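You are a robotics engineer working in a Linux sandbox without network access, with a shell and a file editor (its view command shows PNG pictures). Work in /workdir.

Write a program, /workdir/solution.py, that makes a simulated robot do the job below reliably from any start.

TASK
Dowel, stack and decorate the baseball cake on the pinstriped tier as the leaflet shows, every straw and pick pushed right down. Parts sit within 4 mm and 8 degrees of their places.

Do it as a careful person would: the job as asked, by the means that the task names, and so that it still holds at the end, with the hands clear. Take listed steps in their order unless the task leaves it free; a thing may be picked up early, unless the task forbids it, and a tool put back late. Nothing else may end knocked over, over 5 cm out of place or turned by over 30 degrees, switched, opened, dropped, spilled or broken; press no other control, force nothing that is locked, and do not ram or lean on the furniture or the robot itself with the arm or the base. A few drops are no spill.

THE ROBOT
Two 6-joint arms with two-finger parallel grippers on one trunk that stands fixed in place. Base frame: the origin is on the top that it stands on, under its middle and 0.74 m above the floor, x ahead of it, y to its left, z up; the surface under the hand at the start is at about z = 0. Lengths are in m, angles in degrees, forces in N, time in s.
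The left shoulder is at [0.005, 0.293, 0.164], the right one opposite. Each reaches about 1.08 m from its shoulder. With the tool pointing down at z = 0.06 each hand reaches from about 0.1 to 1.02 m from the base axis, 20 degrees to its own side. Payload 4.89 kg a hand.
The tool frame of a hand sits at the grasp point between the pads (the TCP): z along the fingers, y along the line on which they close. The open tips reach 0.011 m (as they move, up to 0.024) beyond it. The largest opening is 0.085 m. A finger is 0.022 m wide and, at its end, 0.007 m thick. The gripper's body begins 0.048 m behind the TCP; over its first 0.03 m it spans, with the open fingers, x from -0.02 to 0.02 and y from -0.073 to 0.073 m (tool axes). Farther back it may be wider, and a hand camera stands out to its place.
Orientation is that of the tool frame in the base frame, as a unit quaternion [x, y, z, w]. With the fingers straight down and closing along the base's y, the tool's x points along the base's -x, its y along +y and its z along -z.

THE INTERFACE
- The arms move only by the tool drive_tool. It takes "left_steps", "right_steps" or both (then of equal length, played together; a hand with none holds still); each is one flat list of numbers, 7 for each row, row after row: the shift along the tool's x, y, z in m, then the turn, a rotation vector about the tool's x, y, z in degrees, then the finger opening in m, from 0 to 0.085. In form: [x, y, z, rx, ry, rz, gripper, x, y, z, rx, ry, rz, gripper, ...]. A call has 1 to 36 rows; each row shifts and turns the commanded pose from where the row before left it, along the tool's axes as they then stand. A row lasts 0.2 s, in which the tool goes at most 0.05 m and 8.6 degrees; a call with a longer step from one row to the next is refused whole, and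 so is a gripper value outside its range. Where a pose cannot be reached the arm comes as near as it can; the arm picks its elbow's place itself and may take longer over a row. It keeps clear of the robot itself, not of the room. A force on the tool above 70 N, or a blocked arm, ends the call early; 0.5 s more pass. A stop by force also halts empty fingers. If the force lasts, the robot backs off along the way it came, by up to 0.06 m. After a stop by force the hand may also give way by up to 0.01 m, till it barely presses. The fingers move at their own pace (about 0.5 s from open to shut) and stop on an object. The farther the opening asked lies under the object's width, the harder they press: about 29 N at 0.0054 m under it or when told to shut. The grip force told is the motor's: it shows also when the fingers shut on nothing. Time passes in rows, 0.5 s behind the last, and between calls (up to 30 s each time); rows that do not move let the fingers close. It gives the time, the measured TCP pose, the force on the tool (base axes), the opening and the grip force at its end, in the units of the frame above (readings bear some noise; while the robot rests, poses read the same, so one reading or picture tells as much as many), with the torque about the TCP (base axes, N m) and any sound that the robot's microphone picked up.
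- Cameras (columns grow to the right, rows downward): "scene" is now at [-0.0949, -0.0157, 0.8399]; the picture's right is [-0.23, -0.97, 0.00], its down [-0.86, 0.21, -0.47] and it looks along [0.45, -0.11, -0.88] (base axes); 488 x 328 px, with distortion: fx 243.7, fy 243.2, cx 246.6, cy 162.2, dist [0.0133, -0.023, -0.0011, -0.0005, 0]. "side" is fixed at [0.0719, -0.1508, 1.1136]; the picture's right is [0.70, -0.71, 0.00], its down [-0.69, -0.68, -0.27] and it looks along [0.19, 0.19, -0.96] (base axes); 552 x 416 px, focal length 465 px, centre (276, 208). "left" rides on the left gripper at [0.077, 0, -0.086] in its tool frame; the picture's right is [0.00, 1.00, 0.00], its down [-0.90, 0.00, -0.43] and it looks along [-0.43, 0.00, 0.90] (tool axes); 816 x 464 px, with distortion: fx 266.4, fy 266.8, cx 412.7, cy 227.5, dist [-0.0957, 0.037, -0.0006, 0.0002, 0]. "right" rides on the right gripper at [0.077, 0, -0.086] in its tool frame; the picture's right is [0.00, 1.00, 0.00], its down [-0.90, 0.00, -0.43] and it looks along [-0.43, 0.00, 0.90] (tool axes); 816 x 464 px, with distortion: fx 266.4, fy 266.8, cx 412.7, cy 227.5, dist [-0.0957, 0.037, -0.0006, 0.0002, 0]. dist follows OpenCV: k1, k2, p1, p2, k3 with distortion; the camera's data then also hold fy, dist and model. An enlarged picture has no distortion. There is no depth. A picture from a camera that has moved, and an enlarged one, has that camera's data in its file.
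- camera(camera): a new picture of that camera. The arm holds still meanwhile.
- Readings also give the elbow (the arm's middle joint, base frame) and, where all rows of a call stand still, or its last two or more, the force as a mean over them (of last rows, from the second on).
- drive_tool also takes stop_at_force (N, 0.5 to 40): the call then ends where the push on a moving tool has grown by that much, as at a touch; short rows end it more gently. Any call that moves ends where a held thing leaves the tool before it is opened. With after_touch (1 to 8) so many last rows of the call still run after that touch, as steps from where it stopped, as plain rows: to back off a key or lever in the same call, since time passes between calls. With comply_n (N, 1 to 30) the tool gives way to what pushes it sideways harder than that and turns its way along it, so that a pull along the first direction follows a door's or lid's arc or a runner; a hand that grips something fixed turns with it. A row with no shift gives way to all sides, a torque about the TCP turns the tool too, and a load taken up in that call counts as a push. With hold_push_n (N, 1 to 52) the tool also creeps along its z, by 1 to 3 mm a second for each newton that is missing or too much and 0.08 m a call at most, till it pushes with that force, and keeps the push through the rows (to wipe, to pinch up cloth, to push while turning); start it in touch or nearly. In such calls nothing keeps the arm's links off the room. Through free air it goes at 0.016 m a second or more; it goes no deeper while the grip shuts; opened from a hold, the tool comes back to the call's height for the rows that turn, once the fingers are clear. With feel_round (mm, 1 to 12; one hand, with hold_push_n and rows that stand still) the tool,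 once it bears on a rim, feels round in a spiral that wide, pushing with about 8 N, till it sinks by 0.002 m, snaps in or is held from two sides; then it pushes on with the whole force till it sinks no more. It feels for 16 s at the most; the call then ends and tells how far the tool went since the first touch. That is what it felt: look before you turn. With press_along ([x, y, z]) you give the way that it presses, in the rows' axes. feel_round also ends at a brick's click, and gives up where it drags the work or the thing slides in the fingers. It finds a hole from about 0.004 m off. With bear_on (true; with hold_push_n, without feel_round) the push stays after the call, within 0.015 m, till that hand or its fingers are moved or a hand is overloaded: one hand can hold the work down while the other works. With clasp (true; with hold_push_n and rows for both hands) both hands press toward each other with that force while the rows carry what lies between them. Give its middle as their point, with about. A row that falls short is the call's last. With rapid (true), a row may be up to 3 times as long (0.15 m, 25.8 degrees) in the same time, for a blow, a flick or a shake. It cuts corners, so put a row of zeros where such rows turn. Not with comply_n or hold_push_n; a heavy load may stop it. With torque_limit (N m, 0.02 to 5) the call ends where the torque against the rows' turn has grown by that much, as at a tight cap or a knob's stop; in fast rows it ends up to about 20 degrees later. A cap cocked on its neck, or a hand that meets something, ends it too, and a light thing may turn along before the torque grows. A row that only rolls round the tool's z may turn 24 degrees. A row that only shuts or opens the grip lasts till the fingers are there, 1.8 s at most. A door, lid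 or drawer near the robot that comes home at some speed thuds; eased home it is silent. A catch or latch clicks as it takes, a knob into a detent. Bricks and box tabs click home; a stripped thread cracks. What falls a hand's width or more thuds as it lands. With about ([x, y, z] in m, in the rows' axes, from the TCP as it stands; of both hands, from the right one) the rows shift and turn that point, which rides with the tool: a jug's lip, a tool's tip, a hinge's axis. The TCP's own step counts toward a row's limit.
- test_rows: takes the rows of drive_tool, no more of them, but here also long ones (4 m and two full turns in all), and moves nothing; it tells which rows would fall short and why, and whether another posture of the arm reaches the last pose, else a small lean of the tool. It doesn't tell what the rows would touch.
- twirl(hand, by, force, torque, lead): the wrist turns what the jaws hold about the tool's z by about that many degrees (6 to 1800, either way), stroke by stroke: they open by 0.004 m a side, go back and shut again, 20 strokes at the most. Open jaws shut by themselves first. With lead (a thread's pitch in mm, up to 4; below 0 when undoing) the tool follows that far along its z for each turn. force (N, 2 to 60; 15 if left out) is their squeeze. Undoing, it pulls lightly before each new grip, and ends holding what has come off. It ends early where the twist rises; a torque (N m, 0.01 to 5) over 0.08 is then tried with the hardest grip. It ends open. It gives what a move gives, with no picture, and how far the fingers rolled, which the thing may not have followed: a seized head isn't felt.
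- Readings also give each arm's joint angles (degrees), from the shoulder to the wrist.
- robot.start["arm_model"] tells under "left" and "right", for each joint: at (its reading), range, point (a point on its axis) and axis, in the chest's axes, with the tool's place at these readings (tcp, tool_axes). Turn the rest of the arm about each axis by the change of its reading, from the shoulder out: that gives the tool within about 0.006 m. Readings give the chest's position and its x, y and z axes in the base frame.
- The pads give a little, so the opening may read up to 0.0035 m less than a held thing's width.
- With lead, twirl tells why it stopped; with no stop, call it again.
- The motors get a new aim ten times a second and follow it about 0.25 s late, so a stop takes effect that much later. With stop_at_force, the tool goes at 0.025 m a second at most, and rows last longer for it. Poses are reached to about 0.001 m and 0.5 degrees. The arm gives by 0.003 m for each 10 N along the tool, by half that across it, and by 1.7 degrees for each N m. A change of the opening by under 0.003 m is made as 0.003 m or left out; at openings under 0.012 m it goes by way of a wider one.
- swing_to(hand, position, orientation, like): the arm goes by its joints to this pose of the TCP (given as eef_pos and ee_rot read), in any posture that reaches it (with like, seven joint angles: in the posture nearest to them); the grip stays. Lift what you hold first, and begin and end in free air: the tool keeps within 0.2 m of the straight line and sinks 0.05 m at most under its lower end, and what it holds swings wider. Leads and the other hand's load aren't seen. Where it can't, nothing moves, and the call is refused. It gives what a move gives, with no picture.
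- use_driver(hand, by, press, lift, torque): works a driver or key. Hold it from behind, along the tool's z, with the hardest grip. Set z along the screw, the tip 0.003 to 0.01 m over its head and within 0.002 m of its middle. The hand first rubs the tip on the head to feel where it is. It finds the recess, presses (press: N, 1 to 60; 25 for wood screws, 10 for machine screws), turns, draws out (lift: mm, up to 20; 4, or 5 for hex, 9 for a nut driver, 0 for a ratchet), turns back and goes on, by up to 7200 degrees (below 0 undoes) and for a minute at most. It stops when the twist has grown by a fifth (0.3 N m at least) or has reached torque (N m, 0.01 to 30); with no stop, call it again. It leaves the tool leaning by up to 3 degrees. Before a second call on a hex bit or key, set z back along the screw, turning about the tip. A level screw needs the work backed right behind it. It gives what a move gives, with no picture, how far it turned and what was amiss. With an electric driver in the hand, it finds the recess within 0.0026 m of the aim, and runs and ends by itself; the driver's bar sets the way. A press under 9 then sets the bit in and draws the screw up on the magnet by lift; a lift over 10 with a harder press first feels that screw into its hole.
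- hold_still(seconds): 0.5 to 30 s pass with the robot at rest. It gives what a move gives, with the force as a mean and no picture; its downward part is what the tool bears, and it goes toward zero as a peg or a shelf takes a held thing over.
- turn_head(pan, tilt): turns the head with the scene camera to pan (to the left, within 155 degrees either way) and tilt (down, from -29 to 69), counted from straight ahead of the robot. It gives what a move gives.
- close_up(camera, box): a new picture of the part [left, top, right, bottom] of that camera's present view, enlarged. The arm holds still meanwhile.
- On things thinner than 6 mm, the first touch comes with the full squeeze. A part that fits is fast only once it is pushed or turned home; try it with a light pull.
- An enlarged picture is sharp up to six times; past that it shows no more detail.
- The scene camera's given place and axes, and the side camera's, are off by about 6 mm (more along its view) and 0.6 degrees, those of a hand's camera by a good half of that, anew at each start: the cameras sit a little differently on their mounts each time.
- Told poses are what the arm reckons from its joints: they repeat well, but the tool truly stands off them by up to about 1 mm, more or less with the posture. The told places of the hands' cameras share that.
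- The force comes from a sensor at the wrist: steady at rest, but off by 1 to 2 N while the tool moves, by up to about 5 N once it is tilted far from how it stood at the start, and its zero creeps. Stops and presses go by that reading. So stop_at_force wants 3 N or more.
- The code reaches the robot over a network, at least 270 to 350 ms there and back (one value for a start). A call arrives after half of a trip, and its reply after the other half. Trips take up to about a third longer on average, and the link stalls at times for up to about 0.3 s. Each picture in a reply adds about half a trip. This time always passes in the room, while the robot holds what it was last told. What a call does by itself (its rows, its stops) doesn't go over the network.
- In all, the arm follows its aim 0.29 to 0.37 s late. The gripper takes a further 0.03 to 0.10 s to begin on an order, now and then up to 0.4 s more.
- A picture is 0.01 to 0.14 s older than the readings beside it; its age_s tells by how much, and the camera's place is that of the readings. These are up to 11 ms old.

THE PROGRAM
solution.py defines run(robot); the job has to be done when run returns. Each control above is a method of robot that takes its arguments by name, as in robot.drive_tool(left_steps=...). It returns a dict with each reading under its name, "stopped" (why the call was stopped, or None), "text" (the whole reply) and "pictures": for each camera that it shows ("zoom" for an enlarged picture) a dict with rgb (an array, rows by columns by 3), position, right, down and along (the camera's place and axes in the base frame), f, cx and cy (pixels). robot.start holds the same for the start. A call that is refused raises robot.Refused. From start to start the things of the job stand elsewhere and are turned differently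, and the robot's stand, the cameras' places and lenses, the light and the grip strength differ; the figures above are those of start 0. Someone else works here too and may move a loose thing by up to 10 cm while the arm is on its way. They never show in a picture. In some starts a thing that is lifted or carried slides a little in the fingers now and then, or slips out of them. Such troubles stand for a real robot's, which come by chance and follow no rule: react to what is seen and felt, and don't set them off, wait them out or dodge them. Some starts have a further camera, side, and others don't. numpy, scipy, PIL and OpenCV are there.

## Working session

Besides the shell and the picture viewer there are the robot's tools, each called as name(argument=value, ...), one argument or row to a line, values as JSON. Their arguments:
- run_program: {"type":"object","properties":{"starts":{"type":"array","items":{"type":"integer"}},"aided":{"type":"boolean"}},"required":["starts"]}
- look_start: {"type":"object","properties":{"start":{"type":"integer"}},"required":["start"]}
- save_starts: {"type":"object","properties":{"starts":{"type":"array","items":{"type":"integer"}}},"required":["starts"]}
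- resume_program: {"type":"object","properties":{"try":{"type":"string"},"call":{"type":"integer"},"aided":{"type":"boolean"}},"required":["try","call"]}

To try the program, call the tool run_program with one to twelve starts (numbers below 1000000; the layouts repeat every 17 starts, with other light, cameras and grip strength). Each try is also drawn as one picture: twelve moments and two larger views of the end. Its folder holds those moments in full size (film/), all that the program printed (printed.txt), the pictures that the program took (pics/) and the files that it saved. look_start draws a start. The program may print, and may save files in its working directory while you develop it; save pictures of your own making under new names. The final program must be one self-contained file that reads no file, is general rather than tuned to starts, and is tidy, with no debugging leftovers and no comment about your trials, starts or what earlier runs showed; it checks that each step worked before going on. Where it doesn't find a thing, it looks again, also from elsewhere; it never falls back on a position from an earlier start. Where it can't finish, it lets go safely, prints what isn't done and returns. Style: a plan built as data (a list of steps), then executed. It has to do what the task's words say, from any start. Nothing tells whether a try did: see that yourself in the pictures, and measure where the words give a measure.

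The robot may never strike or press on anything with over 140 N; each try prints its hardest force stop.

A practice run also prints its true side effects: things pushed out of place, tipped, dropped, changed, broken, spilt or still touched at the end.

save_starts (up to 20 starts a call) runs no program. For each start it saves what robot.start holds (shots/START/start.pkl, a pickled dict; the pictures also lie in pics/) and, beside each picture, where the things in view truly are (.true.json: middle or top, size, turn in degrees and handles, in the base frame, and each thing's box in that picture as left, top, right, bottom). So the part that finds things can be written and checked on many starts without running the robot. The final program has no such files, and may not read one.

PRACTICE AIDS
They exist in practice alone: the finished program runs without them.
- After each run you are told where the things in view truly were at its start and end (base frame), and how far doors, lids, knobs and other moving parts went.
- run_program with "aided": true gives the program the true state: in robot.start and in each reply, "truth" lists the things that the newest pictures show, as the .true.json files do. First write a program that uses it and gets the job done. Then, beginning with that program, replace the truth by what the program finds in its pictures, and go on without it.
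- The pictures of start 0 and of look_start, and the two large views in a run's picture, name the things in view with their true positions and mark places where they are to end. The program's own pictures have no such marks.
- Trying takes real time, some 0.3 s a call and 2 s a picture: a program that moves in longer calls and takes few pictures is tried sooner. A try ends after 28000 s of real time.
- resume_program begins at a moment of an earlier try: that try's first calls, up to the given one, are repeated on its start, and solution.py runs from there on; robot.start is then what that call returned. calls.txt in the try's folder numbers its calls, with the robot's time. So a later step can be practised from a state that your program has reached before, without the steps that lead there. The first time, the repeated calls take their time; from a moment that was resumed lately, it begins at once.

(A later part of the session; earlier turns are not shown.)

```bash
cd /workdir; cat src/p3_motion.py src/p4_view.py
```

```text
# ---------------------------------------------------------------- moving

def eased(effort):
    """Where the rows end along a path, given the rows that it needs up to each of its points."""
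    count = int(np.ceil(effort[-1])) + 2
    rise = np.arange(1, count + 1)
    speed = np.minimum(np.minimum(rise, rise[::-1]), 3)
    return np.interp(np.cumsum(speed) / speed.sum() * effort[-1], effort,
                     np.linspace(0, 1, len(effort)))


def rotation_between(a, b):
    """The turn from axes a to axes b, as a rotation vector in a's axes (degrees)."""
    return Rotation.from_matrix(np.swapaxes(a, -1, -2) @ b).as_rotvec(degrees=True)


class Hand:
    """One arm with its gripper and camera."""

    def __init__(self, rig, name):
        self.rig, self.name, self.arm = rig, name, Arm(name)
        self.opening = float(np.clip(self.width, 0, 0.085))
        self.load = None
        self.mount = np.zeros(6)
        self.grey = None

    def _read(self, key):
        return np.array(self.rig.state[f'{self.name}_{key}'], float)

    position = property(lambda self: self._read('eef_pos'))
    axes = property(lambda self: Rotation.from_quat(self._read('ee_rot')).as_matrix())
    joints = property(lambda self: np.delete(self._read('joint angles'), 2))
    force = property(lambda self: self._read('wrist_force'))
    width = property(lambda self: float(self._read('grip_width')))
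    squeeze = property(lambda self: float(self._read('grasp_force')))
    partner = property(lambda self: next(h for h in self.rig.hands if h is not self))

    def obstacle(self, joints=None):
        """The arm as balls, for the other arm to avoid."""
        centres, radii, _ = self.arm.body(self.joints if joints is None else joints,
                                          self.opening, self.load)
        return centres.reshape(-1, 3), np.tile(radii, len(centres))

    def space(self, ignore=(), partner=True):
        posts = [p for thing in self.rig.things if thing not in ignore for p in thing.posts()]
        return Space(self.arm, self.rig.room, posts + [self.partner.arm.column()],
                     self.partner.obstacle() if partner else None)

    def straight(self, position, axes=None, step=0.03, start=None):
        """Rows (position, axes, opening) along a straight line."""
        origin, first = start[:2] if start else (self.position, self.axes)
        twist = np.zeros(3) if axes is None else rotation_between(first, axes)
        effort = max(np.linalg.norm(position - origin) / step, np.linalg.norm(twist) / 6, 1e-6)
        return [(origin + share * (position - origin),
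                 first @ Rotation.from_rotvec(share * twist, degrees=True).as_matrix(), self.opening)
                for share in eased(np.array([0, effort]))]

    def along(self, path, pace=1.0):
        """Rows that follow a list of postures."""
        rows = []
        for a, b in zip(path, path[1:]):
            dense = np.linspace(a, b, 120)
            positions, axes = self.arm.poses(dense)
            steps = np.maximum.reduce([
                np.linalg.norm(np.diff(positions, axis=0), axis=1) / 0.045,
                np.linalg.norm(rotation_between(axes[:-1], axes[1:]), axis=1) / 8,
                np.full(119, abs(b - a).max() / 119 / 9 + 1e-9)])
            shares = eased(np.r_[0, np.cumsum(steps)] / pace)
            rows += [(*pose, self.opening) for pose in zip(*self.arm.poses(a + np.outer(shares, b - a)))]
        return rows

    def follow(self, rows, settle=2, **options):
        """Drives through the rows; gives why it stopped early, or None."""
        return self.rig.drive({self: rows + rows[-1:] * settle}, **options)

    def line(self, position, axes=None, step=0.03, **options):
        return self.follow(self.straight(position, axes, step), **options)

    def way_to(self, joints, ignore=(), partner=True):
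        return self.space(ignore, partner).route(self.joints, joints, self.opening, self.load)

    def travel(self, joints, ignore=(), pace=1.0):
        """Goes to a posture by a free way; the other arm makes way if it has to."""
        for _ in range(3):
            path, slack = self.way_to(joints, ignore)
            if slack < -0.003:
                alone, better = self.way_to(joints, ignore, partner=False)
                if better > slack + 0.002:
                    self.partner.make_way(densely(alone)[::-3])
                    path, slack = self.way_to(joints, ignore)
            if path is None:
                raise Trouble(f'no free way for the {self.name} arm')
            stopped = self.follow(self.along(path, pace))
            if stopped:
                raise Trouble(stopped)
            if np.linalg.norm(self.arm.poses(joints)[0][0] - self.position) < 0.004:
                return
        raise Trouble(f'the {self.name} arm falls short of its goal')

    def grip(self, opening):
        self.opening = float(opening)
        return self.follow([(self.position, self.axes, self.opening)], settle=1)

    def rest_postures(self):
        grid = itertools.product(range(-60, 101, 16), (-50, -35, -20, -5, 10), (30, 55, 80, 105, 125))
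        joints = np.array([(q1, q2, q3, q2 + q3, 90, np.clip(self.joints[5], -90, 90))
                           for q1, q2, q3 in grid], float)
        positions = self.arm.poses(joints)[0]
        reach = np.linalg.norm((positions * self.arm.mirror - Arm.SHOULDER)[:, :2], axis=1)
        ahead = Arm.UPPER * np.sin(np.radians(joints[:, 1])) + Arm.FORE * np.sin(np.radians(joints[:, 3]))
        return joints[(positions[:, 2] > 0.38) & (reach > 0.2) & (ahead > 0.04)]

    def make_way(self, postures):
        """Moves clear of these postures of the other arm, if it is in their way."""
        needed = self.partner.obstacle(postures)

        def room_left(joints):
            centres, radii, _ = self.arm.body(joints, self.opening)
            return np.array([gap_between(c, radii, *needed).min() for c in centres])

        now = room_left(self.joints)[0]
        if now > 0.06:
            return
        space, rests = self.space(), self.rest_postures()
        floor = np.minimum(space.gaps(self.joints, self.opening)[0], 0.015) - 0.001
        rests = rests[(space.gaps(rests, self.opening) >= floor).all(1)]
        rests = rests[space.shoulder_gap(self.joints[0], rests[:, 0]) >= min(floor[HOUSING], 0.005)]
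        room = room_left(rests)
        merit = np.minimum(room, 0.06) * 10 + np.minimum(room, 0.15) - abs(rests - self.joints).max(1) * 5e-4
        for index in [i for i in np.argsort(-merit) if room[i] > now + 0.005][:8]:
            path, _ = self.way_to(rests[index])
            if path is not None:
                stopped = self.follow(self.along(path))
                if stopped:
                    raise Trouble(stopped)
                return


class Rig:
    """The robot, its newest readings, and what it knows of the bench."""

    def __init__(self, robot):
        self.robot, self.state = robot, dict(robot.start)
        self.room, self.things = Room(), []
        self.lenses = robot.start['pictures']
        self.left, self.right = self.hands = Hand(self, 'left'), Hand(self, 'right')

    def call(self, control, **arguments):
        try:
            reply = getattr(self.robot, control)(**arguments)
        except self.robot.Refused as refusal:
            raise Trouble(f'{control} refused: {refusal}') from refusal
        self.state.update(reply)
        return reply

    def drive(self, moves, **options):
        """Plays rows of poses for one hand or both; gives why it stopped early, or None."""
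        count, steps = max(map(len, moves.values())), {}
        for hand, rows in moves.items():
            position, axes, steps[hand] = hand.position, hand.axes, []
            for goal, goal_axes, opening in rows + rows[-1:] * (count - len(rows)):
                steps[hand].append([*(axes.T @ (goal - position)),
                                    *rotation_between(axes, goal_axes), opening])
                position, axes = goal, goal_axes
        for first in range(0, count, 36):
            chunk = {f'{hand.name}_steps': np.round(rows[first:first + 36], 6).ravel().tolist()
                     for hand, rows in steps.items()}
            stopped = self.call('drive_tool', **chunk, **options)['stopped']
            if stopped:
                return stopped
        return None

    def all(self, kind, placed=None):
        return [t for t in self.things if t.kind == kind and placed in (None, t.placed)]

    def riders(self, thing):
        """Everything that the thing carries."""
        return [r for t in self.things if t.on is thing for r in (t, *self.riders(t))]

    def shift(self, thing, seen):
        """Notes that the thing, with all that it carries, stands as seen."""
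        old, twist = thing.foot, seen.yaw - thing.yaw
        for moved in (thing, *self.riders(thing)):
            moved.foot = seen.foot + turn('z', twist) @ (moved.foot - old)
            moved.yaw += twist

    def the(self, kind):
        found = self.all(kind)
        if not found:
            raise Trouble(f'the {kind} has not been found')
        return found[0]


# ---------------------------------------------------------------- choosing how to stand

ROUND_YAWS = np.arange(0.0, 360.0, 10.0)
TILTS = (0, -8, 8, -16, 16, -24, 24, -32, 32)


@dataclass
class Visit:
    """An upright stroke of the tool, with what the camera has to see from its top."""
    spot: np.ndarray            # TCP at the lower end
    rise: float
    opening: float
    sights: list                # points that must be in view from the top
    ignore: list = field(default_factory=list)
    onto: Thing = None          # the finger tips may come right down to this thing
    aside: float = 0.0          # the TCP stands this far from the spot toward the camera's side
    unseen: list = ()           # further things that do not count as hiding the sights

    def tcp(self, axes):
        return self.spot + self.aside * unit(axes[..., 0] * [1, 1, 0])

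    def postures(self, arm, axes):
        """Joint angles by orientation and level."""
        levels = self.tcp(axes)[:, None] + np.outer(np.linspace(0, self.rise, 3), UP)
        return arm.solve(levels.reshape(-1, 3), np.repeat(axes, 3, axis=0)).reshape(len(axes), 3, 6)

    def costs(self, hand, axes, partner=True):
        """For each orientation: 0 with room to spare, rising as it gets tight; inf if blocked."""
        joints = self.postures(hand.arm, axes)
        space = hand.space(self.ignore, partner)
        shoulder = space.shoulder_gap(hand.joints[0], joints[:, 0, 0])
        if self.onto:
            space = hand.space([*self.ignore, self.onto], partner)
            space.posts += [(x, y, r, foot, top - 0.016, 0) for x, y, r, foot, top, _ in self.onto.posts()]
        gap = space.gaps(joints.reshape(-1, 6), self.opening).reshape(len(axes), 3, -1).min(1)
        gap[:, HOUSING] = np.minimum(gap[:, HOUSING], shoulder)
        cost = ((np.maximum(0.015 - gap, 0) / 0.005) ** 2).sum(1)
        cost += np.maximum(30 - joints[:, :, 2].min(1), 0) / 10
        cost += np.maximum(abs(joints[:, :, 5]).max(1) - 155, 0) / 10
        cost[(gap < LEAST_GAP + 0.0005).any(1)] = np.inf
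        space = hand.space([*self.ignore, *self.unseen], partner)
        for index in np.flatnonzero(np.isfinite(cost)):
            camera = self.tcp(axes[index]) + self.rise * UP + axes[index] @ CAMERA
            if not in_sight(space, joints[index, -1], camera, self.sights):
                cost[index] += 8
        return np.where(np.isfinite(cost), cost, np.inf)


def in_sight(space, joints, camera, targets):
    """Whether neither a thing nor an arm stands between the camera and the targets."""
    if not len(targets):
        return True
    rays = np.concatenate([np.linspace(camera, target, 24)[2:-2] for target in targets])
    centres, radii, groups = space.arm.body(joints, 0.0)
    arms = [(centres[0, groups <= UPPER_ARM], radii[groups <= UPPER_ARM])]
    arms += [space.other] if space.other is not None else []
    return (gap_to_posts(rays, space.posts).min() > 0.004
            and all(gap_between(rays, 0.0, *balls).min() > 0.005 for balls in arms))


@dataclass
class Stance:
    """How one hand takes a thing and how it sets it down."""
    hand: Hand
    cost: float
    tilt: float
    pick_yaw: float
    place_yaw: float

    pick_axes = property(lambda self: fingers_down(self.pick_yaw, self.tilt))
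    place_axes = property(lambda self: fingers_down(self.place_yaw, self.tilt))


def best_stance(hand, pick, place, yaws, turns, tilts, partner):
    """The cheapest stance; `turns` lists the allowed turns between the two, None for any."""
    best = None
    for tilt in tilts:
        if best and best.cost <= abs(tilt) / 12:
            break
        pick_axes = np.array([fingers_down(yaw, tilt) for yaw in yaws])
        pick_cost = pick.costs(hand, pick_axes, partner)
        if not np.isfinite(pick_cost).any():
            continue
        place_yaws = ROUND_YAWS if turns is None else np.add.outer(turns, yaws).ravel()
        place_axes = np.array([fingers_down(yaw, tilt) for yaw in place_yaws])
        cost = pick_cost[:, None] + place.costs(hand, place_axes, partner) + abs(tilt) / 12
        if turns is not None:
            cost[np.tile(np.eye(len(yaws)) == 0, len(turns))] = np.inf
        rolls = [np.nan_to_num(visit.postures(hand.arm, axes)[:, 0, 5])
                 for visit, axes in ((pick, pick_axes), (place, place_axes))]
        cost += (abs(rolls[0] - hand.joints[5])[:, None] + abs(rolls[0][:, None] - rolls[1])) / 400
        i, j = np.unravel_index(np.argmin(cost), cost.shape)
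        if np.isfinite(cost[i, j]) and (best is None or cost[i, j] < best.cost):
            best = Stance(hand, cost[i, j], tilt, yaws[i], place_yaws[j])
    return best


def choose_stance(hands, pick, place, yaws=ROUND_YAWS, turns=None, tilts=TILTS):
    """Chooses the hand and its stance, and has the other arm make way for it."""
    options = []
    for hand in hands:
        stance = best_stance(hand, pick, place, yaws, turns, tilts, partner=False)
        if stance:
            away = apart(pick.spot, Arm.SHOULDER * hand.arm.mirror)
            options.append((stance.cost + 3 * away, stance))
    found = []
    for _, stance in sorted(options, key=lambda option: option[0]):
        hand = stance.hand
        ends = [visit.postures(hand.arm, axes[None])[0]
                for visit, axes in ((pick, stance.pick_axes), (place, stance.place_axes))]
        hand.partner.make_way(np.concatenate([*ends, np.linspace(ends[0][-1], ends[1][-1], 8),
                                              np.linspace(hand.joints, ends[0][-1], 6)]))
        stance = best_stance(hand, pick, place, yaws, turns, tilts, partner=True)
        if stance:
            return stance
    raise Trouble('no arm can get there')


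# ---------------------------------------------------------------- cameras

CAMERA_AXES = np.array([[0.0, 1.0, 0.0], [-0.902, 0.0, -0.432], [-0.432, 0.0, 0.902]])
CLEAR_RAY = np.array([-np.sin(np.radians(10)), 0.0, np.cos(np.radians(10))])
TONES = np.array([[1 / 3, 1 / 3, 1 / 3], [1, 0, -1], [-0.5, 1, -0.5]], np.float32)
LIGHT, WARM, GREEN = range(3)


class View:
    """A hand camera's picture, with its geometry corrected by what is known of the mount."""

    def __init__(self, picture, hand):
        self.rgb = np.ascontiguousarray(picture['rgb'])
        self.focus = np.array([picture['f'], picture.get('fy', picture['f'])], float)
        self.middle = np.array([picture['cx'], picture['cy']], float)
        self.lens = np.array(picture.get('dist', np.zeros(5)), float)
        self.told = (np.array(picture['position'], float),
                     np.array([picture['right'], picture['down'], picture['along']], float))
        self.tcp, self.name = hand.position, hand.name  # dev
        self.tool, self.grey = hand.axes, hand.grey
        self.remount(hand.mount)

    @cached_property
    def _logs(self):
        return np.log(cv2.GaussianBlur(self.rgb.astype(np.float32), (0, 0), 0.7) + 10) @ TONES.T

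    def measure_grey(self):
        """The tones of the bench, from a wide picture's part that is clear of the fingers."""
        return np.median(self._logs[:len(self.rgb) * 5 // 9], axis=(0, 1))

    @cached_property
    def tones(self):
        """Brightness, warmth and greenness, as log ratios to the bench's grey."""
        return self._logs - self.grey

    def slopes(self, blur):
        """How the tones change to the right and downward, over one blur width."""
        smooth = cv2.GaussianBlur(self.tones * np.float32([1, 1, 1.5]), (0, 0), blur)
        return [slope * blur for slope in np.gradient(smooth, axis=(1, 0))]

    def remount(self, mount):
        """Applies a shift (m) and a turn (rad) of the camera, both in the tool's axes."""
        self.origin = self.told[0] + self.tool @ mount[:3]
        self.axes = self.told[1] @ Rotation.from_rotvec(self.tool @ mount[3:]).as_matrix().T

    def project(self, points):
        local = (np.asarray(points, float) - self.origin) @ self.axes.T
        flat = local[..., :2] / np.maximum(local[..., 2:], 1e-3)
        square = np.minimum((flat ** 2).sum(-1, keepdims=True), 4.0)
        return self.middle + self.focus * flat * (1 + self.lens[0] * square + self.lens[1] * square ** 2)

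    def rays(self, pixels):
        bent = flat = (np.asarray(pixels, float) - self.middle) / self.focus
        for _ in range(8):
            square = (flat ** 2).sum(-1, keepdims=True)
            flat = bent / (1 + self.lens[0] * square + self.lens[1] * square ** 2)
        return flat @ self.axes[:2] + self.axes[2]

    def on_level(self, pixels, z):
        rays = self.rays(pixels)
        return self.origin + rays * (z - self.origin[2]) / rays[..., 2:]

    def pixel_size(self, point):
        return float((point - self.origin) @ self.axes[2] / self.focus[0])

    def holds(self, points, border=2):
        pixels = self.project(points)
        return ((pixels >= border) & (pixels < np.array(self.rgb.shape[1::-1]) - border)).all(-1)

    def clear_of_fingers(self, points):
        local = (points - self.origin) @ self.tool
        return local[..., 0] > -0.66 * local[..., 2]

    def sample(self, image, points):
        """The values of an image of this view where the points appear."""
        pixels = self.project(points).astype(np.float32)
        flat = pixels.reshape(-1, 2)
        table = np.resize(flat, (len(flat) // 1000 + 1, 1000, 2))
        values = cv2.remap(image, table, None, cv2.INTER_LINEAR, borderMode=cv2.BORDER_REPLICATE)
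        return values.reshape(-1, *image.shape[2:])[:len(flat)].reshape(*pixels.shape[:-1], *image.shape[2:])


def picture(hand):
    return View(hand.rig.call('camera', camera=hand.name)['pictures'][hand.name], hand)


def close_up(hand, points, margin):
    """An enlarged picture that holds the points and `margin` metres around them."""
    lens = hand.rig.lenses[hand.name]
    axes = CAMERA_AXES @ hand.axes.T
    wide = View(dict(lens, position=hand.position + hand.axes @ CAMERA,
                     right=axes[0], down=axes[1], along=axes[2]), hand)
    points = np.atleast_2d(points)
    pixels, pad = wide.project(points), margin / wide.pixel_size(points.mean(0))
    low, high = pixels.min(0) - pad, pixels.max(0) + pad
    size = np.array(wide.rgb.shape[1::-1], float)
    box = size * np.clip(((high - low) / size).max(), 1 / 6, 1)
    corner = np.clip((low + high - box) / 2, 0, size - box)
    return zoom(hand, [*corner, *(corner + box)])


def zoom(hand, box):
    reply = hand.rig.call('close_up', camera=hand.name, box=[int(round(v)) for v in box])
    return View(reply['pictures']['zoom'], hand)


def viewpoint(hand, target, distance, yaws, tilts, ignore, partner):
    """The cheapest posture that has the target in the part of the picture clear of the fingers."""
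    best = (np.inf, None)
    for rank, tilt in enumerate(tilts):
        if best[0] <= rank:
            break
        offset = -fingers_down(0, tilt) @ (CAMERA + distance * CLEAR_RAY)
        visit = Visit(target + offset[2] * UP, 0.0, hand.opening, [target], aside=offset[0], unseen=ignore)
        axes = np.array([fingers_down(yaw, tilt) for yaw in yaws])
        joints = visit.postures(hand.arm, axes)[:, 0]
        cost = visit.costs(hand, axes, partner) + rank + np.nan_to_num(abs(joints - hand.joints)).max(1) / 100
        if cost.min() < best[0]:
            best = (cost.min(), joints[cost.argmin()])
    return best


def go_and_look(hands, target, distance, yaws=ROUND_YAWS, tilts=(10, 20, 0, 30, -10, 42, -22), ignore=()):
    """Takes one of the hands to where its camera sees the target; gives that hand."""
    options = [(*viewpoint(hand, target, distance, yaws, tilts, ignore, False), hand) for hand in hands]
    for cost, joints, hand in sorted(
            options, key=lambda o: o[0] + 6 * apart(target, Arm.SHOULDER * o[2].arm.mirror)):
        if np.isfinite(cost):
            hand.partner.make_way(np.linspace(hand.joints, joints, 8))
            cost, joints = viewpoint(hand, target, distance, yaws, tilts, ignore, True)
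        if np.isfinite(cost):
            hand.travel(joints)
            return hand
    raise Trouble('no camera can get there')
```

```bash
cd /workdir; cat src/p5_find.py
```

```text
# ---------------------------------------------------------------- finding things

SURE = {'base': 0.7, 'grass': 0.5, 'ball': 0.65, 'rack': 0.45}
YAW_SEARCH = {'base': (360, 2), 'grass': (120, 4), 'ball': (180, 6), 'rack': (180, 2)}
BORDER = ([(x, y) for x in np.linspace(-0.9, 0.9, 10) for y in (1, -1)]
          + [(x, y) for x in (1, -1) for y in np.linspace(-0.8, 0.8, 6)])


def ramp(value, low, high):
    return np.clip((value - low) / (high - low), 0, 1)


def on_ball(arc, side, outward=0.0):
    """A point by one of the ball's two seams, `arc` degrees from the top toward the front."""
    latitude = np.radians(24 + arc ** 2 / 550) + outward / BALL_RADIUS
    arc = np.radians(arc)
    return BALL_MIDDLE * UP + (BALL_RADIUS + 0.0005) * np.array(
        [np.cos(latitude) * np.sin(arc), side * np.sin(latitude), np.cos(latitude) * np.cos(arc)])


def dark_spots(view, point, size):
    """How much darker each pixel is than the surroundings of a spot of this size."""
    pixels = size / view.pixel_size(point)
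    shrink = min(1.0, 15 / pixels)
    light = view.tones[..., LIGHT]
    small = cv2.resize(light, None, fx=shrink, fy=shrink, interpolation=cv2.INTER_AREA)
    kernel = cv2.getStructuringElement(cv2.MORPH_ELLIPSE, (int(pixels * shrink) | 1,) * 2)
    around = cv2.resize(cv2.morphologyEx(small, cv2.MORPH_CLOSE, kernel), light.shape[::-1])
    return ramp(around - light, 0.08, 0.45)


def redness(view, point, blur):
    """How much redder each pixel is than the ball's icing around it."""
    green, pixel = view.tones[..., GREEN], view.pixel_size(point)
    around = cv2.blur(np.clip(green, -0.02, 0.05), (int(0.02 / pixel),) * 2)
    return ramp(around - cv2.GaussianBlur(green, (0, 0), max(blur / pixel - 0.7, 0.3)), 0.005, 0.00006 / blur + 0.01)


def probes(view, kind, middle, stacked):
    """What a thing looks like: (image, heights, points in its frame, weight).

    The least of the image's values at those heights counts, as a mean over the points."""
    light, warm, green = np.moveaxis(view.tones, -1, 0)
    if kind == 'rack':
        wood = ramp(np.hypot(warm, green), 0.15, 0.33) * (warm > -0.2) * (green < 0.45)
        inside, outside = ([(x * (RACK_SIZE[0] / 2 + gap), y * (RACK_SIZE[1] / 2 + gap)) for x, y in BORDER]
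                           for gap in (-0.004, 0.005))
        spine = [(x, 0) for x in np.linspace(-0.08, 0.08, 9)]
        return [(wood, (0, RACK_TOP), inside, 0.7), (wood, (RACK_TOP,), spine, 0.3),
                (wood, (0, RACK_TOP), outside, -0.8)]
    top = TOPS[kind]
    dark = dark_spots(view, middle + top * UP, 0.024)
    if kind == 'grass':
        plain = 1 - ramp(green, 0.25, 0.45) * (1 - dark)
        holes = GRASS_HOLES + ([] if stacked else [np.zeros(3)])
        return [(np.maximum(dark, plain), (top,), holes, 1),
                (plain, (top,), ring(0.05, range(0, 360, 30)), -1),
                (plain, (top,), ring(0.03, (0, 120, 240)) + ring(0.016, range(0, 360, 60)), -1)]
    plain = 1 - ramp(np.hypot(warm - 0.12, green), 0.4, 0.25) * ramp(light, -0.7, -0.4) * (1 - dark)
    if kind == 'base':
        between = ring(0.086, (16, -16, 48, -48, 80, -80, 105, -105, 150, -150, 180))
        found = [(dark, (top,), CANDLE_HOLES + PENNANT_HOLES, 1 if stacked else 0.6),
                 (plain, (top,), between, -1)]
        return found if stacked else found + [(dark, (top,), STRAW_HOLES + [np.zeros(3)], 0.4),
                                              (plain, (top,), ring(0.062, range(0, 360, 30)), -0.5)]
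    red = redness(view, middle + top * UP, 0.002)
    found = [(dark, (top,), [np.zeros(3)], 0.3), (plain, (top,), ring(0.01, range(0, 360, 45)), -0.5)]
    for arc in (5, 16, 27, 38):
        for outward, weight in ((0, 0.175), (0.01, -0.08), (-0.01, -0.08)):
            points = [on_ball(way * arc, side, outward) for way in (1, -1) for side in (1, -1)]
            found.append((red if weight > 0 else np.maximum(red, plain), (points[0][2],), points, weight))
    return found


def search(view, kind, middle, reach, stacked=False, count=1):
    """The best matches for a thing within `reach` of a place, as (score, thing)."""
    step = 0.002
    pad = int(0.115 / step)
    size = (np.broadcast_to(reach, 2) / step).astype(int)
    xs, ys = (step * np.arange(-n - pad, n + pad + 1) for n in size)
    grid = middle + np.stack([*np.meshgrid(xs, ys, indexing='ij'), np.zeros((len(xs), len(ys)))], -1)
    layers = []
    for image, heights, points, weight in probes(view, kind, middle, stacked):
        level = np.min([view.sample(np.float32(image), grid + z * UP) * view.holds(grid + z * UP)
                        for z in heights], axis=0)
        layers.append((cv2.GaussianBlur(level, (0, 0), 0.6) * np.float32(weight / len(points)),
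                       np.array(points)[:, :2]))
    rows, columns = 2 * size + 1
    best, best_yaw = np.full((rows, columns), -np.inf, np.float32), np.zeros((rows, columns))
    for yaw in range(0, *YAW_SEARCH[kind]):
        total = np.zeros((rows, columns), np.float32)
        for level, points in layers:
            for i, j in np.rint(points @ turn('z', yaw)[:2, :2].T / step).astype(int) + pad:
                total += level[i:i + rows, j:j + columns]
        best_yaw[total > best] = yaw
        best = np.maximum(best, total)
    found = []
    for _ in range(count):
        i, j = np.unravel_index(best.argmax(), best.shape)
        found.append((float(best[i, j]), Thing(kind, grid[i + pad, j + pad], best_yaw[i, j])))
        best[max(i - 35, 0):i + 35, max(j - 35, 0):j + 35] = -np.inf
    return found


# ---------------------------------------------------------------- measuring by edges

@dataclass
class Outline:
    """Points on edges of a thing, the edges' directions there, and their weights."""
    points: np.ndarray
    tangents: np.ndarray
    weights: np.ndarray


def joined(*outlines):
    return Outline(*map(np.concatenate, zip(*map(astuple, outlines))))


def arc(centre, radius, angles=range(0, 360, 12), weight=1.0):
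    spokes = np.array(ring(1.0, angles))
    return Outline(centre + radius * spokes, np.cross(UP, spokes), np.full(len(spokes), weight / len(spokes)))


def edge(start, end, count=20, weight=1.0):
    return Outline(np.linspace(start, end, count + 2)[1:-1], np.tile(unit(end - start), (count, 1)),
                   np.full(count, weight / count))


class Edges:
    """Scores outlines against a picture."""

    def __init__(self, view, point, blur):
        self.view = view
        self.slopes = view.slopes(max(blur / view.pixel_size(point), 0.6))

    def score(self, outline, shifts=np.zeros((1, 1, 3))):
        """How well the outline lies on edges (0 to 1) after each set of shifts of its points."""
        view, points = self.view, outline.points + shifts
        along = unit(view.project(outline.points + 1e-4 * outline.tangents) - view.project(outline.points))
        right, down = (view.sample(slope, points) for slope in self.slopes)
        across = np.linalg.norm(right * along[:, 1:] - down * along[:, :1], axis=-1)
        lengthwise = np.linalg.norm(right * along[:, :1] + down * along[:, 1:], axis=-1)
        strength = np.sqrt(np.minimum(across, 0.5)) * 2 * np.maximum(across - lengthwise, 0) / (across + 0.01)
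        return (strength * view.holds(points)) @ outline.weights / outline.weights.sum()

    def slide(self, outline, reach, step, axes=np.eye(3)[:2]):
        """The shift along the axes that fits the outline best, and its score."""
        centre = np.zeros(3)
        for reach, step in ((reach, step), (step, step / 4)):
            ticks = np.arange(-reach, reach + step / 2, step)
            shifts = centre + np.array(list(itertools.product(ticks, repeat=len(axes)))) @ axes
            scores = self.score(outline, shifts[:, None])
            centre = shifts[scores.argmax()]
        return centre, float(scores.max())


def hole_outline(centre, radius):
    return joined(arc(centre, radius + CHAMFER), arc(centre - CHAMFER * UP, radius))


def holes_of(kind):
    """A tier's holes as (place in its frame, radius)."""
    if kind == 'base':
        return ([(hole, WIDE_HOLE) for hole in STRAW_HOLES]
                + [(hole, NARROW_HOLE) for hole in CANDLE_HOLES + PENNANT_HOLES])
    return [(hole, WIDE_HOLE) for hole in GRASS_HOLES] if kind == 'grass' else [(np.zeros(3), NARROW_HOLE)]


def sight_holes(view, tier, reach=0.004):
    """The tier's holes that the picture shows, as (place in its frame, place seen)."""
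    top = TOPS[tier.kind]
    edges, seen = Edges(view, tier.point((0, 0, top)), 0.0003), []
    for local, radius in holes_of(tier.kind):
        expected = tier.point(local, top)
        if view.holds(expected, 10):
            shift, score = edges.slide(hole_outline(expected, radius), reach, 0.0004)
            if score > 0.3:
                seen.append((local, expected + shift))
    return seen


def fit_tier(view, tier, reach=0.004):
    """The tier as the holes in the picture place it, or None; a single hole keeps the yaw."""
    seen = sight_holes(view, tier, reach)
    while len(seen) >= min(3, len(holes_of(tier.kind))):
        local, found = (np.array(points) @ [1, 1j, 0] for points in zip(*seen))
        twist = np.vdot(local - local.mean(), found - found.mean()) or np.exp(1j * np.radians(tier.yaw))
        centres = found - local * twist / abs(twist)
        errors = abs(centres - centres.mean())
        if errors.max() < 0.001:
            foot = np.array([centres.mean().real, centres.mean().imag, tier.foot[2]])
            return replace(tier, foot=foot, yaw=float(np.angle(twist, deg=True)))
        del seen[errors.argmax()]
    return None


def fit_ball_yaw(view, ball):
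    """The ball's yaw, from its stitches: they are chevrons that all point to its back."""
    red = np.float32(redness(view, ball.point((0, 0, BALL_TOP)), 0.0005))
    stitches = np.array([on_ball(-5.0 + 10.55 * index + 1.35 * abs(arm), side, arm * 0.001)
                         for index in range(-3, 5) for side in (1, -1) for arm in (-2.2, -1.2, 1.2, 2.2)])
    yaws = ball.yaw + np.r_[np.arange(-8, 8, 0.5), np.arange(172, 188, 0.5)]
    scores = np.array([view.sample(red, ball.foot + stitches @ turn('z', yaw).T).mean() for yaw in yaws])
    return yaws[scores.argmax()]


def rack_outline(view, rack):
    corners = [rack.point((x * RACK_SIZE[0] / 2, y * RACK_SIZE[1] / 2, 0))
               for x, y in ((1, 1), (-1, 1), (-1, -1), (1, -1), (1, 1))]
    sides = list(zip(corners, corners[1:]))
    return joined(*(edge(a + RACK_TOP * UP, b + RACK_TOP * UP) for a, b in sides),
                  *(edge(a, b) for a, b in sides if np.cross(b - a, view.origin - a)[2] < 0))


def fit_rack(view, rack):
    """The rack as the edges of its top place it."""
    edges, fits = Edges(view, rack.foot, 0.0008), []
    for yaw in rack.yaw + np.arange(-4, 4.1, 0.5):
        shift, score = edges.slide(rack_outline(view, replace(rack, yaw=yaw)), 0.006, 0.001)
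        fits.append((score, yaw, tuple(rack.foot + shift)))
    _, yaw, foot = max(fits)
    return replace(rack, foot=np.array(foot), yaw=yaw)


def colour_of(kind, tones):
    """How well the tones fit the colour of a kind of stick."""
    _, warm, green = np.moveaxis(tones, -1, 0)
    if kind == 'long straw':
        return ramp(warm, 0.25, -0.3)
    if kind in ('short straw', 'red pennant'):
        return ramp(green, -0.08, -0.3) * ramp(warm, *((1.0, 0.7) if kind == 'short straw' else (0.4, 0.7)))
    if kind == 'rod':
        return ramp(abs(warm - 0.45), 0.3, 0.15) * ramp(green, 0.04, 0.07)
    if kind == 'candle':
        return ramp(warm, 0.6, 0.9) * ramp(abs(green - 0.07), 0.2, 0.12)
    return ramp(warm, 0.5, 0.8) * ramp(green, 0.13, 0.28)


def likeness(views, stick):
    """How well the pictures show the stick's colour where the stick would be."""
    points = np.array([stick.point(local) for local in STICKS[stick.kind].coloured])
    points = points + np.array([np.zeros(3)] + ring(0.0025, range(0, 360, 60)))[:, None]
    values = [colour_of(stick.kind, view.sample(view.tones, points)).mean(1).max()
              for view in views if view.holds(points).all()]
    return np.mean(values) if values else 0.0


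def read_rack(views, rack, kinds):
    """Deals the kinds out to the rack's slots by their colours; gives the fit and the sticks."""
    def best(kind, slot):
        yaws = rack.yaw + np.arange(0, STICKS[kind].flat or 1, 90)
        options = [Thing(kind, rack.point(slot, STICKS[kind].racked), yaw, rack) for yaw in yaws]
        return max(((likeness(views, stick), stick) for stick in options), key=lambda pair: pair[0])

    table = {kind: [best(kind, slot) for slot in SLOTS] for kind in set(kinds)}
    scores = np.array([[score for score, _ in table[kind]] for kind in kinds])
    rows, slots = linear_sum_assignment(-scores)
    return scores[rows, slots].mean(), [table[kinds[row]][slot][1] for row, slot in zip(rows, slots)]


def fit_mount(views, base):
    """How a hand's camera sits on its mount, from pictures of the base tier's holes."""
    sightings = []
    for view in views:
        score, tier = search(view, 'base', base.foot, 0.03)[0]
        seen = sight_holes(view, tier) if score > SURE['base'] else []
        if len(seen) >= 5:
            sightings.append((view, np.array([local for local, _ in seen]),
                              view.project([place for _, place in seen])))
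    if len(sightings) < len(views) - 1:
        return None

    def errors(guess):
        tier, out = Thing('base', at_height(guess[6:8], 0), np.degrees(guess[8])), []
        for view, holes, pixels in sightings:
            view.remount(guess[:6])
            places = tier.foot + holes @ turn('z', tier.yaw).T
            out.append((view.on_level(pixels, BASE_TOP) - places)[:, :2].ravel() / 0.0003)
        return np.concatenate(out + [guess[:3] / 0.004, guess[3:6] / 0.006])

    fit = least_squares(errors, np.r_[np.zeros(6), base.foot[:2], np.radians(base.yaw)], x_scale=0.001)
    return fit.x[:6] if np.std(fit.fun[:-6]) < 1.5 else None


def shaft(view, top, radius, low, high, weight):
    """Both sides of an upright cylinder, between two heights counted from `top`."""
    side = radius * unit(np.cross(UP, top - view.origin))
    return joined(*(edge(top + low * UP + way * side, top + high * UP + way * side, 12, weight / 2)
                    for way in (1, -1)))


def head_outline(view, stick):
    """The edges around a stick's upper end."""
    top = stick.point((0, 0, STICKS[stick.kind].length))
    far = heading(top - view.origin) + np.arange(-80, 81, 10)
    if 'straw' in stick.kind:
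        return joined(arc(top, 0.006), arc(top, 0.0052, weight=0.6), shaft(view, top, 0.006, -0.022, 0, 1))
    if stick.kind == 'rod':
        return joined(arc(top, 0.0037, weight=1.5), shaft(view, top, 0.006, -0.04, -0.006, 1))
    if stick.kind == 'candle':
        return joined(arc(top, 0.0045, weight=0.7), arc(top - 0.004 * UP, 0.0064, far),
                      shaft(view, top, 0.0064, -0.026, -0.004, 1))
    if stick.kind != 'star':
        flag = [edge(stick.point((0.004, y, 0.134)), stick.point((0.03, y, 0.127)), 8, 0.2)
                for y in (0.0013, -0.0013)]
        return joined(arc(top, 0.003, weight=1.5), shaft(view, top, 0.003, -0.03, 0, 1), *flag)
    rim = [(radius * np.sin(angle), 0.06 + radius * np.cos(angle))
           for radius, angle in zip((0.022, 0.0095) * 3, np.radians(np.arange(-72, 73, 36)))]
    faces = [[stick.point((x, y, z)) for x, z in rim] for y in (0.004, -0.004)]
    return joined(*(edge(a, b, 6, 2) for a, b in list(zip(*faces))[::2]),
                  *(edge(a, b, 6) for face in faces for a, b in zip(face, face[1:])))


def fit_stick(view, stick, reach=0.008):
    """The stick as its upper end in a close picture places it, and how sure that is."""
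    outline = head_outline(view, stick)
    shift, score = Edges(view, outline.points[0], 0.0003).slide(outline, reach, 0.0004)
    return replace(stick, foot=stick.foot + shift), score


def fit_tip(view, tip, radius, reach=0.006):
    """Where the lower end of a held stick is, taking its height as known; None if it is unclear."""
    edges = Edges(view, tip, 0.0002)
    away = unit(at_height(tip - view.origin, 0))
    side = np.cross(UP, away)
    shift, score = edges.slide(shaft(view, tip, radius, 0.006, 0.024, 1), reach, 0.0002, side[None])
    ticks = np.arange(reach, -reach, -0.0001)
    end = arc(tip + shift, radius, heading(-away) + np.arange(-50, 51, 5))
    scores = edges.score(end, np.outer(ticks, away)[:, None])
    peaks = find_peaks(scores, height=max(0.15, 0.3 * scores.max()), prominence=0.1, distance=8)[0]
    note('tip', round(score, 2), [(round(ticks[i] * 1000, 1), round(scores[i], 2)) for i in peaks], round(shift @ side * 1000, 1))  # dev
    if score < 0.15 or not len(peaks):
        return None
    return tip + shift + ticks[peaks[0]] * away


def fit_hole(view, hole, radius, tip, stem, reach=0.005):
    """Where a hole is that a held stick partly hides; None if it is unclear."""
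    outline = hole_outline(hole, radius)
    rays = view.origin - outline.points
    shaft_points = outline.points + rays / rays[:, 2:] * np.linspace(0, 0.05, 50)[:, None, None] \
        + rays / rays[:, 2:] * (tip[2] - hole[2])
    hidden = (np.linalg.norm((shaft_points - tip)[..., :2], axis=-1) < stem + 0.0005).any(0)
    outline.weights = outline.weights * np.where(hidden, 0.05, 1)
    shift, score = Edges(view, hole, 0.0003).slide(outline, reach, 0.0004)
    note('hole', round(score, 2), (shift[:2] * 1000).round(1), round(hidden.mean(), 2))  # dev
    return hole + shift if score > 0.4 else None


def first_line(views, outline, axis, reach):
    """How far a straight outline goes along an axis till it lies on an edge, or None."""
    ticks = np.arange(0, reach, 0.002)
    shifts = np.outer(ticks, axis)[:, None]
    scores = np.max([Edges(view, outline.points.mean(0) + axis * reach / 2, 0.0015).score(outline, shifts)
                     * view.clear_of_fingers(outline.points + shifts).mean(1) for view in views], axis=0)
    peaks = find_peaks(scores, height=max(0.12, 0.55 * scores.max()))[0]
    note('line', axis, [(round(ticks[i], 3), round(scores[i], 2)) for i in peaks])  # dev
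    return ticks[peaks[0]] if len(peaks) else None
```

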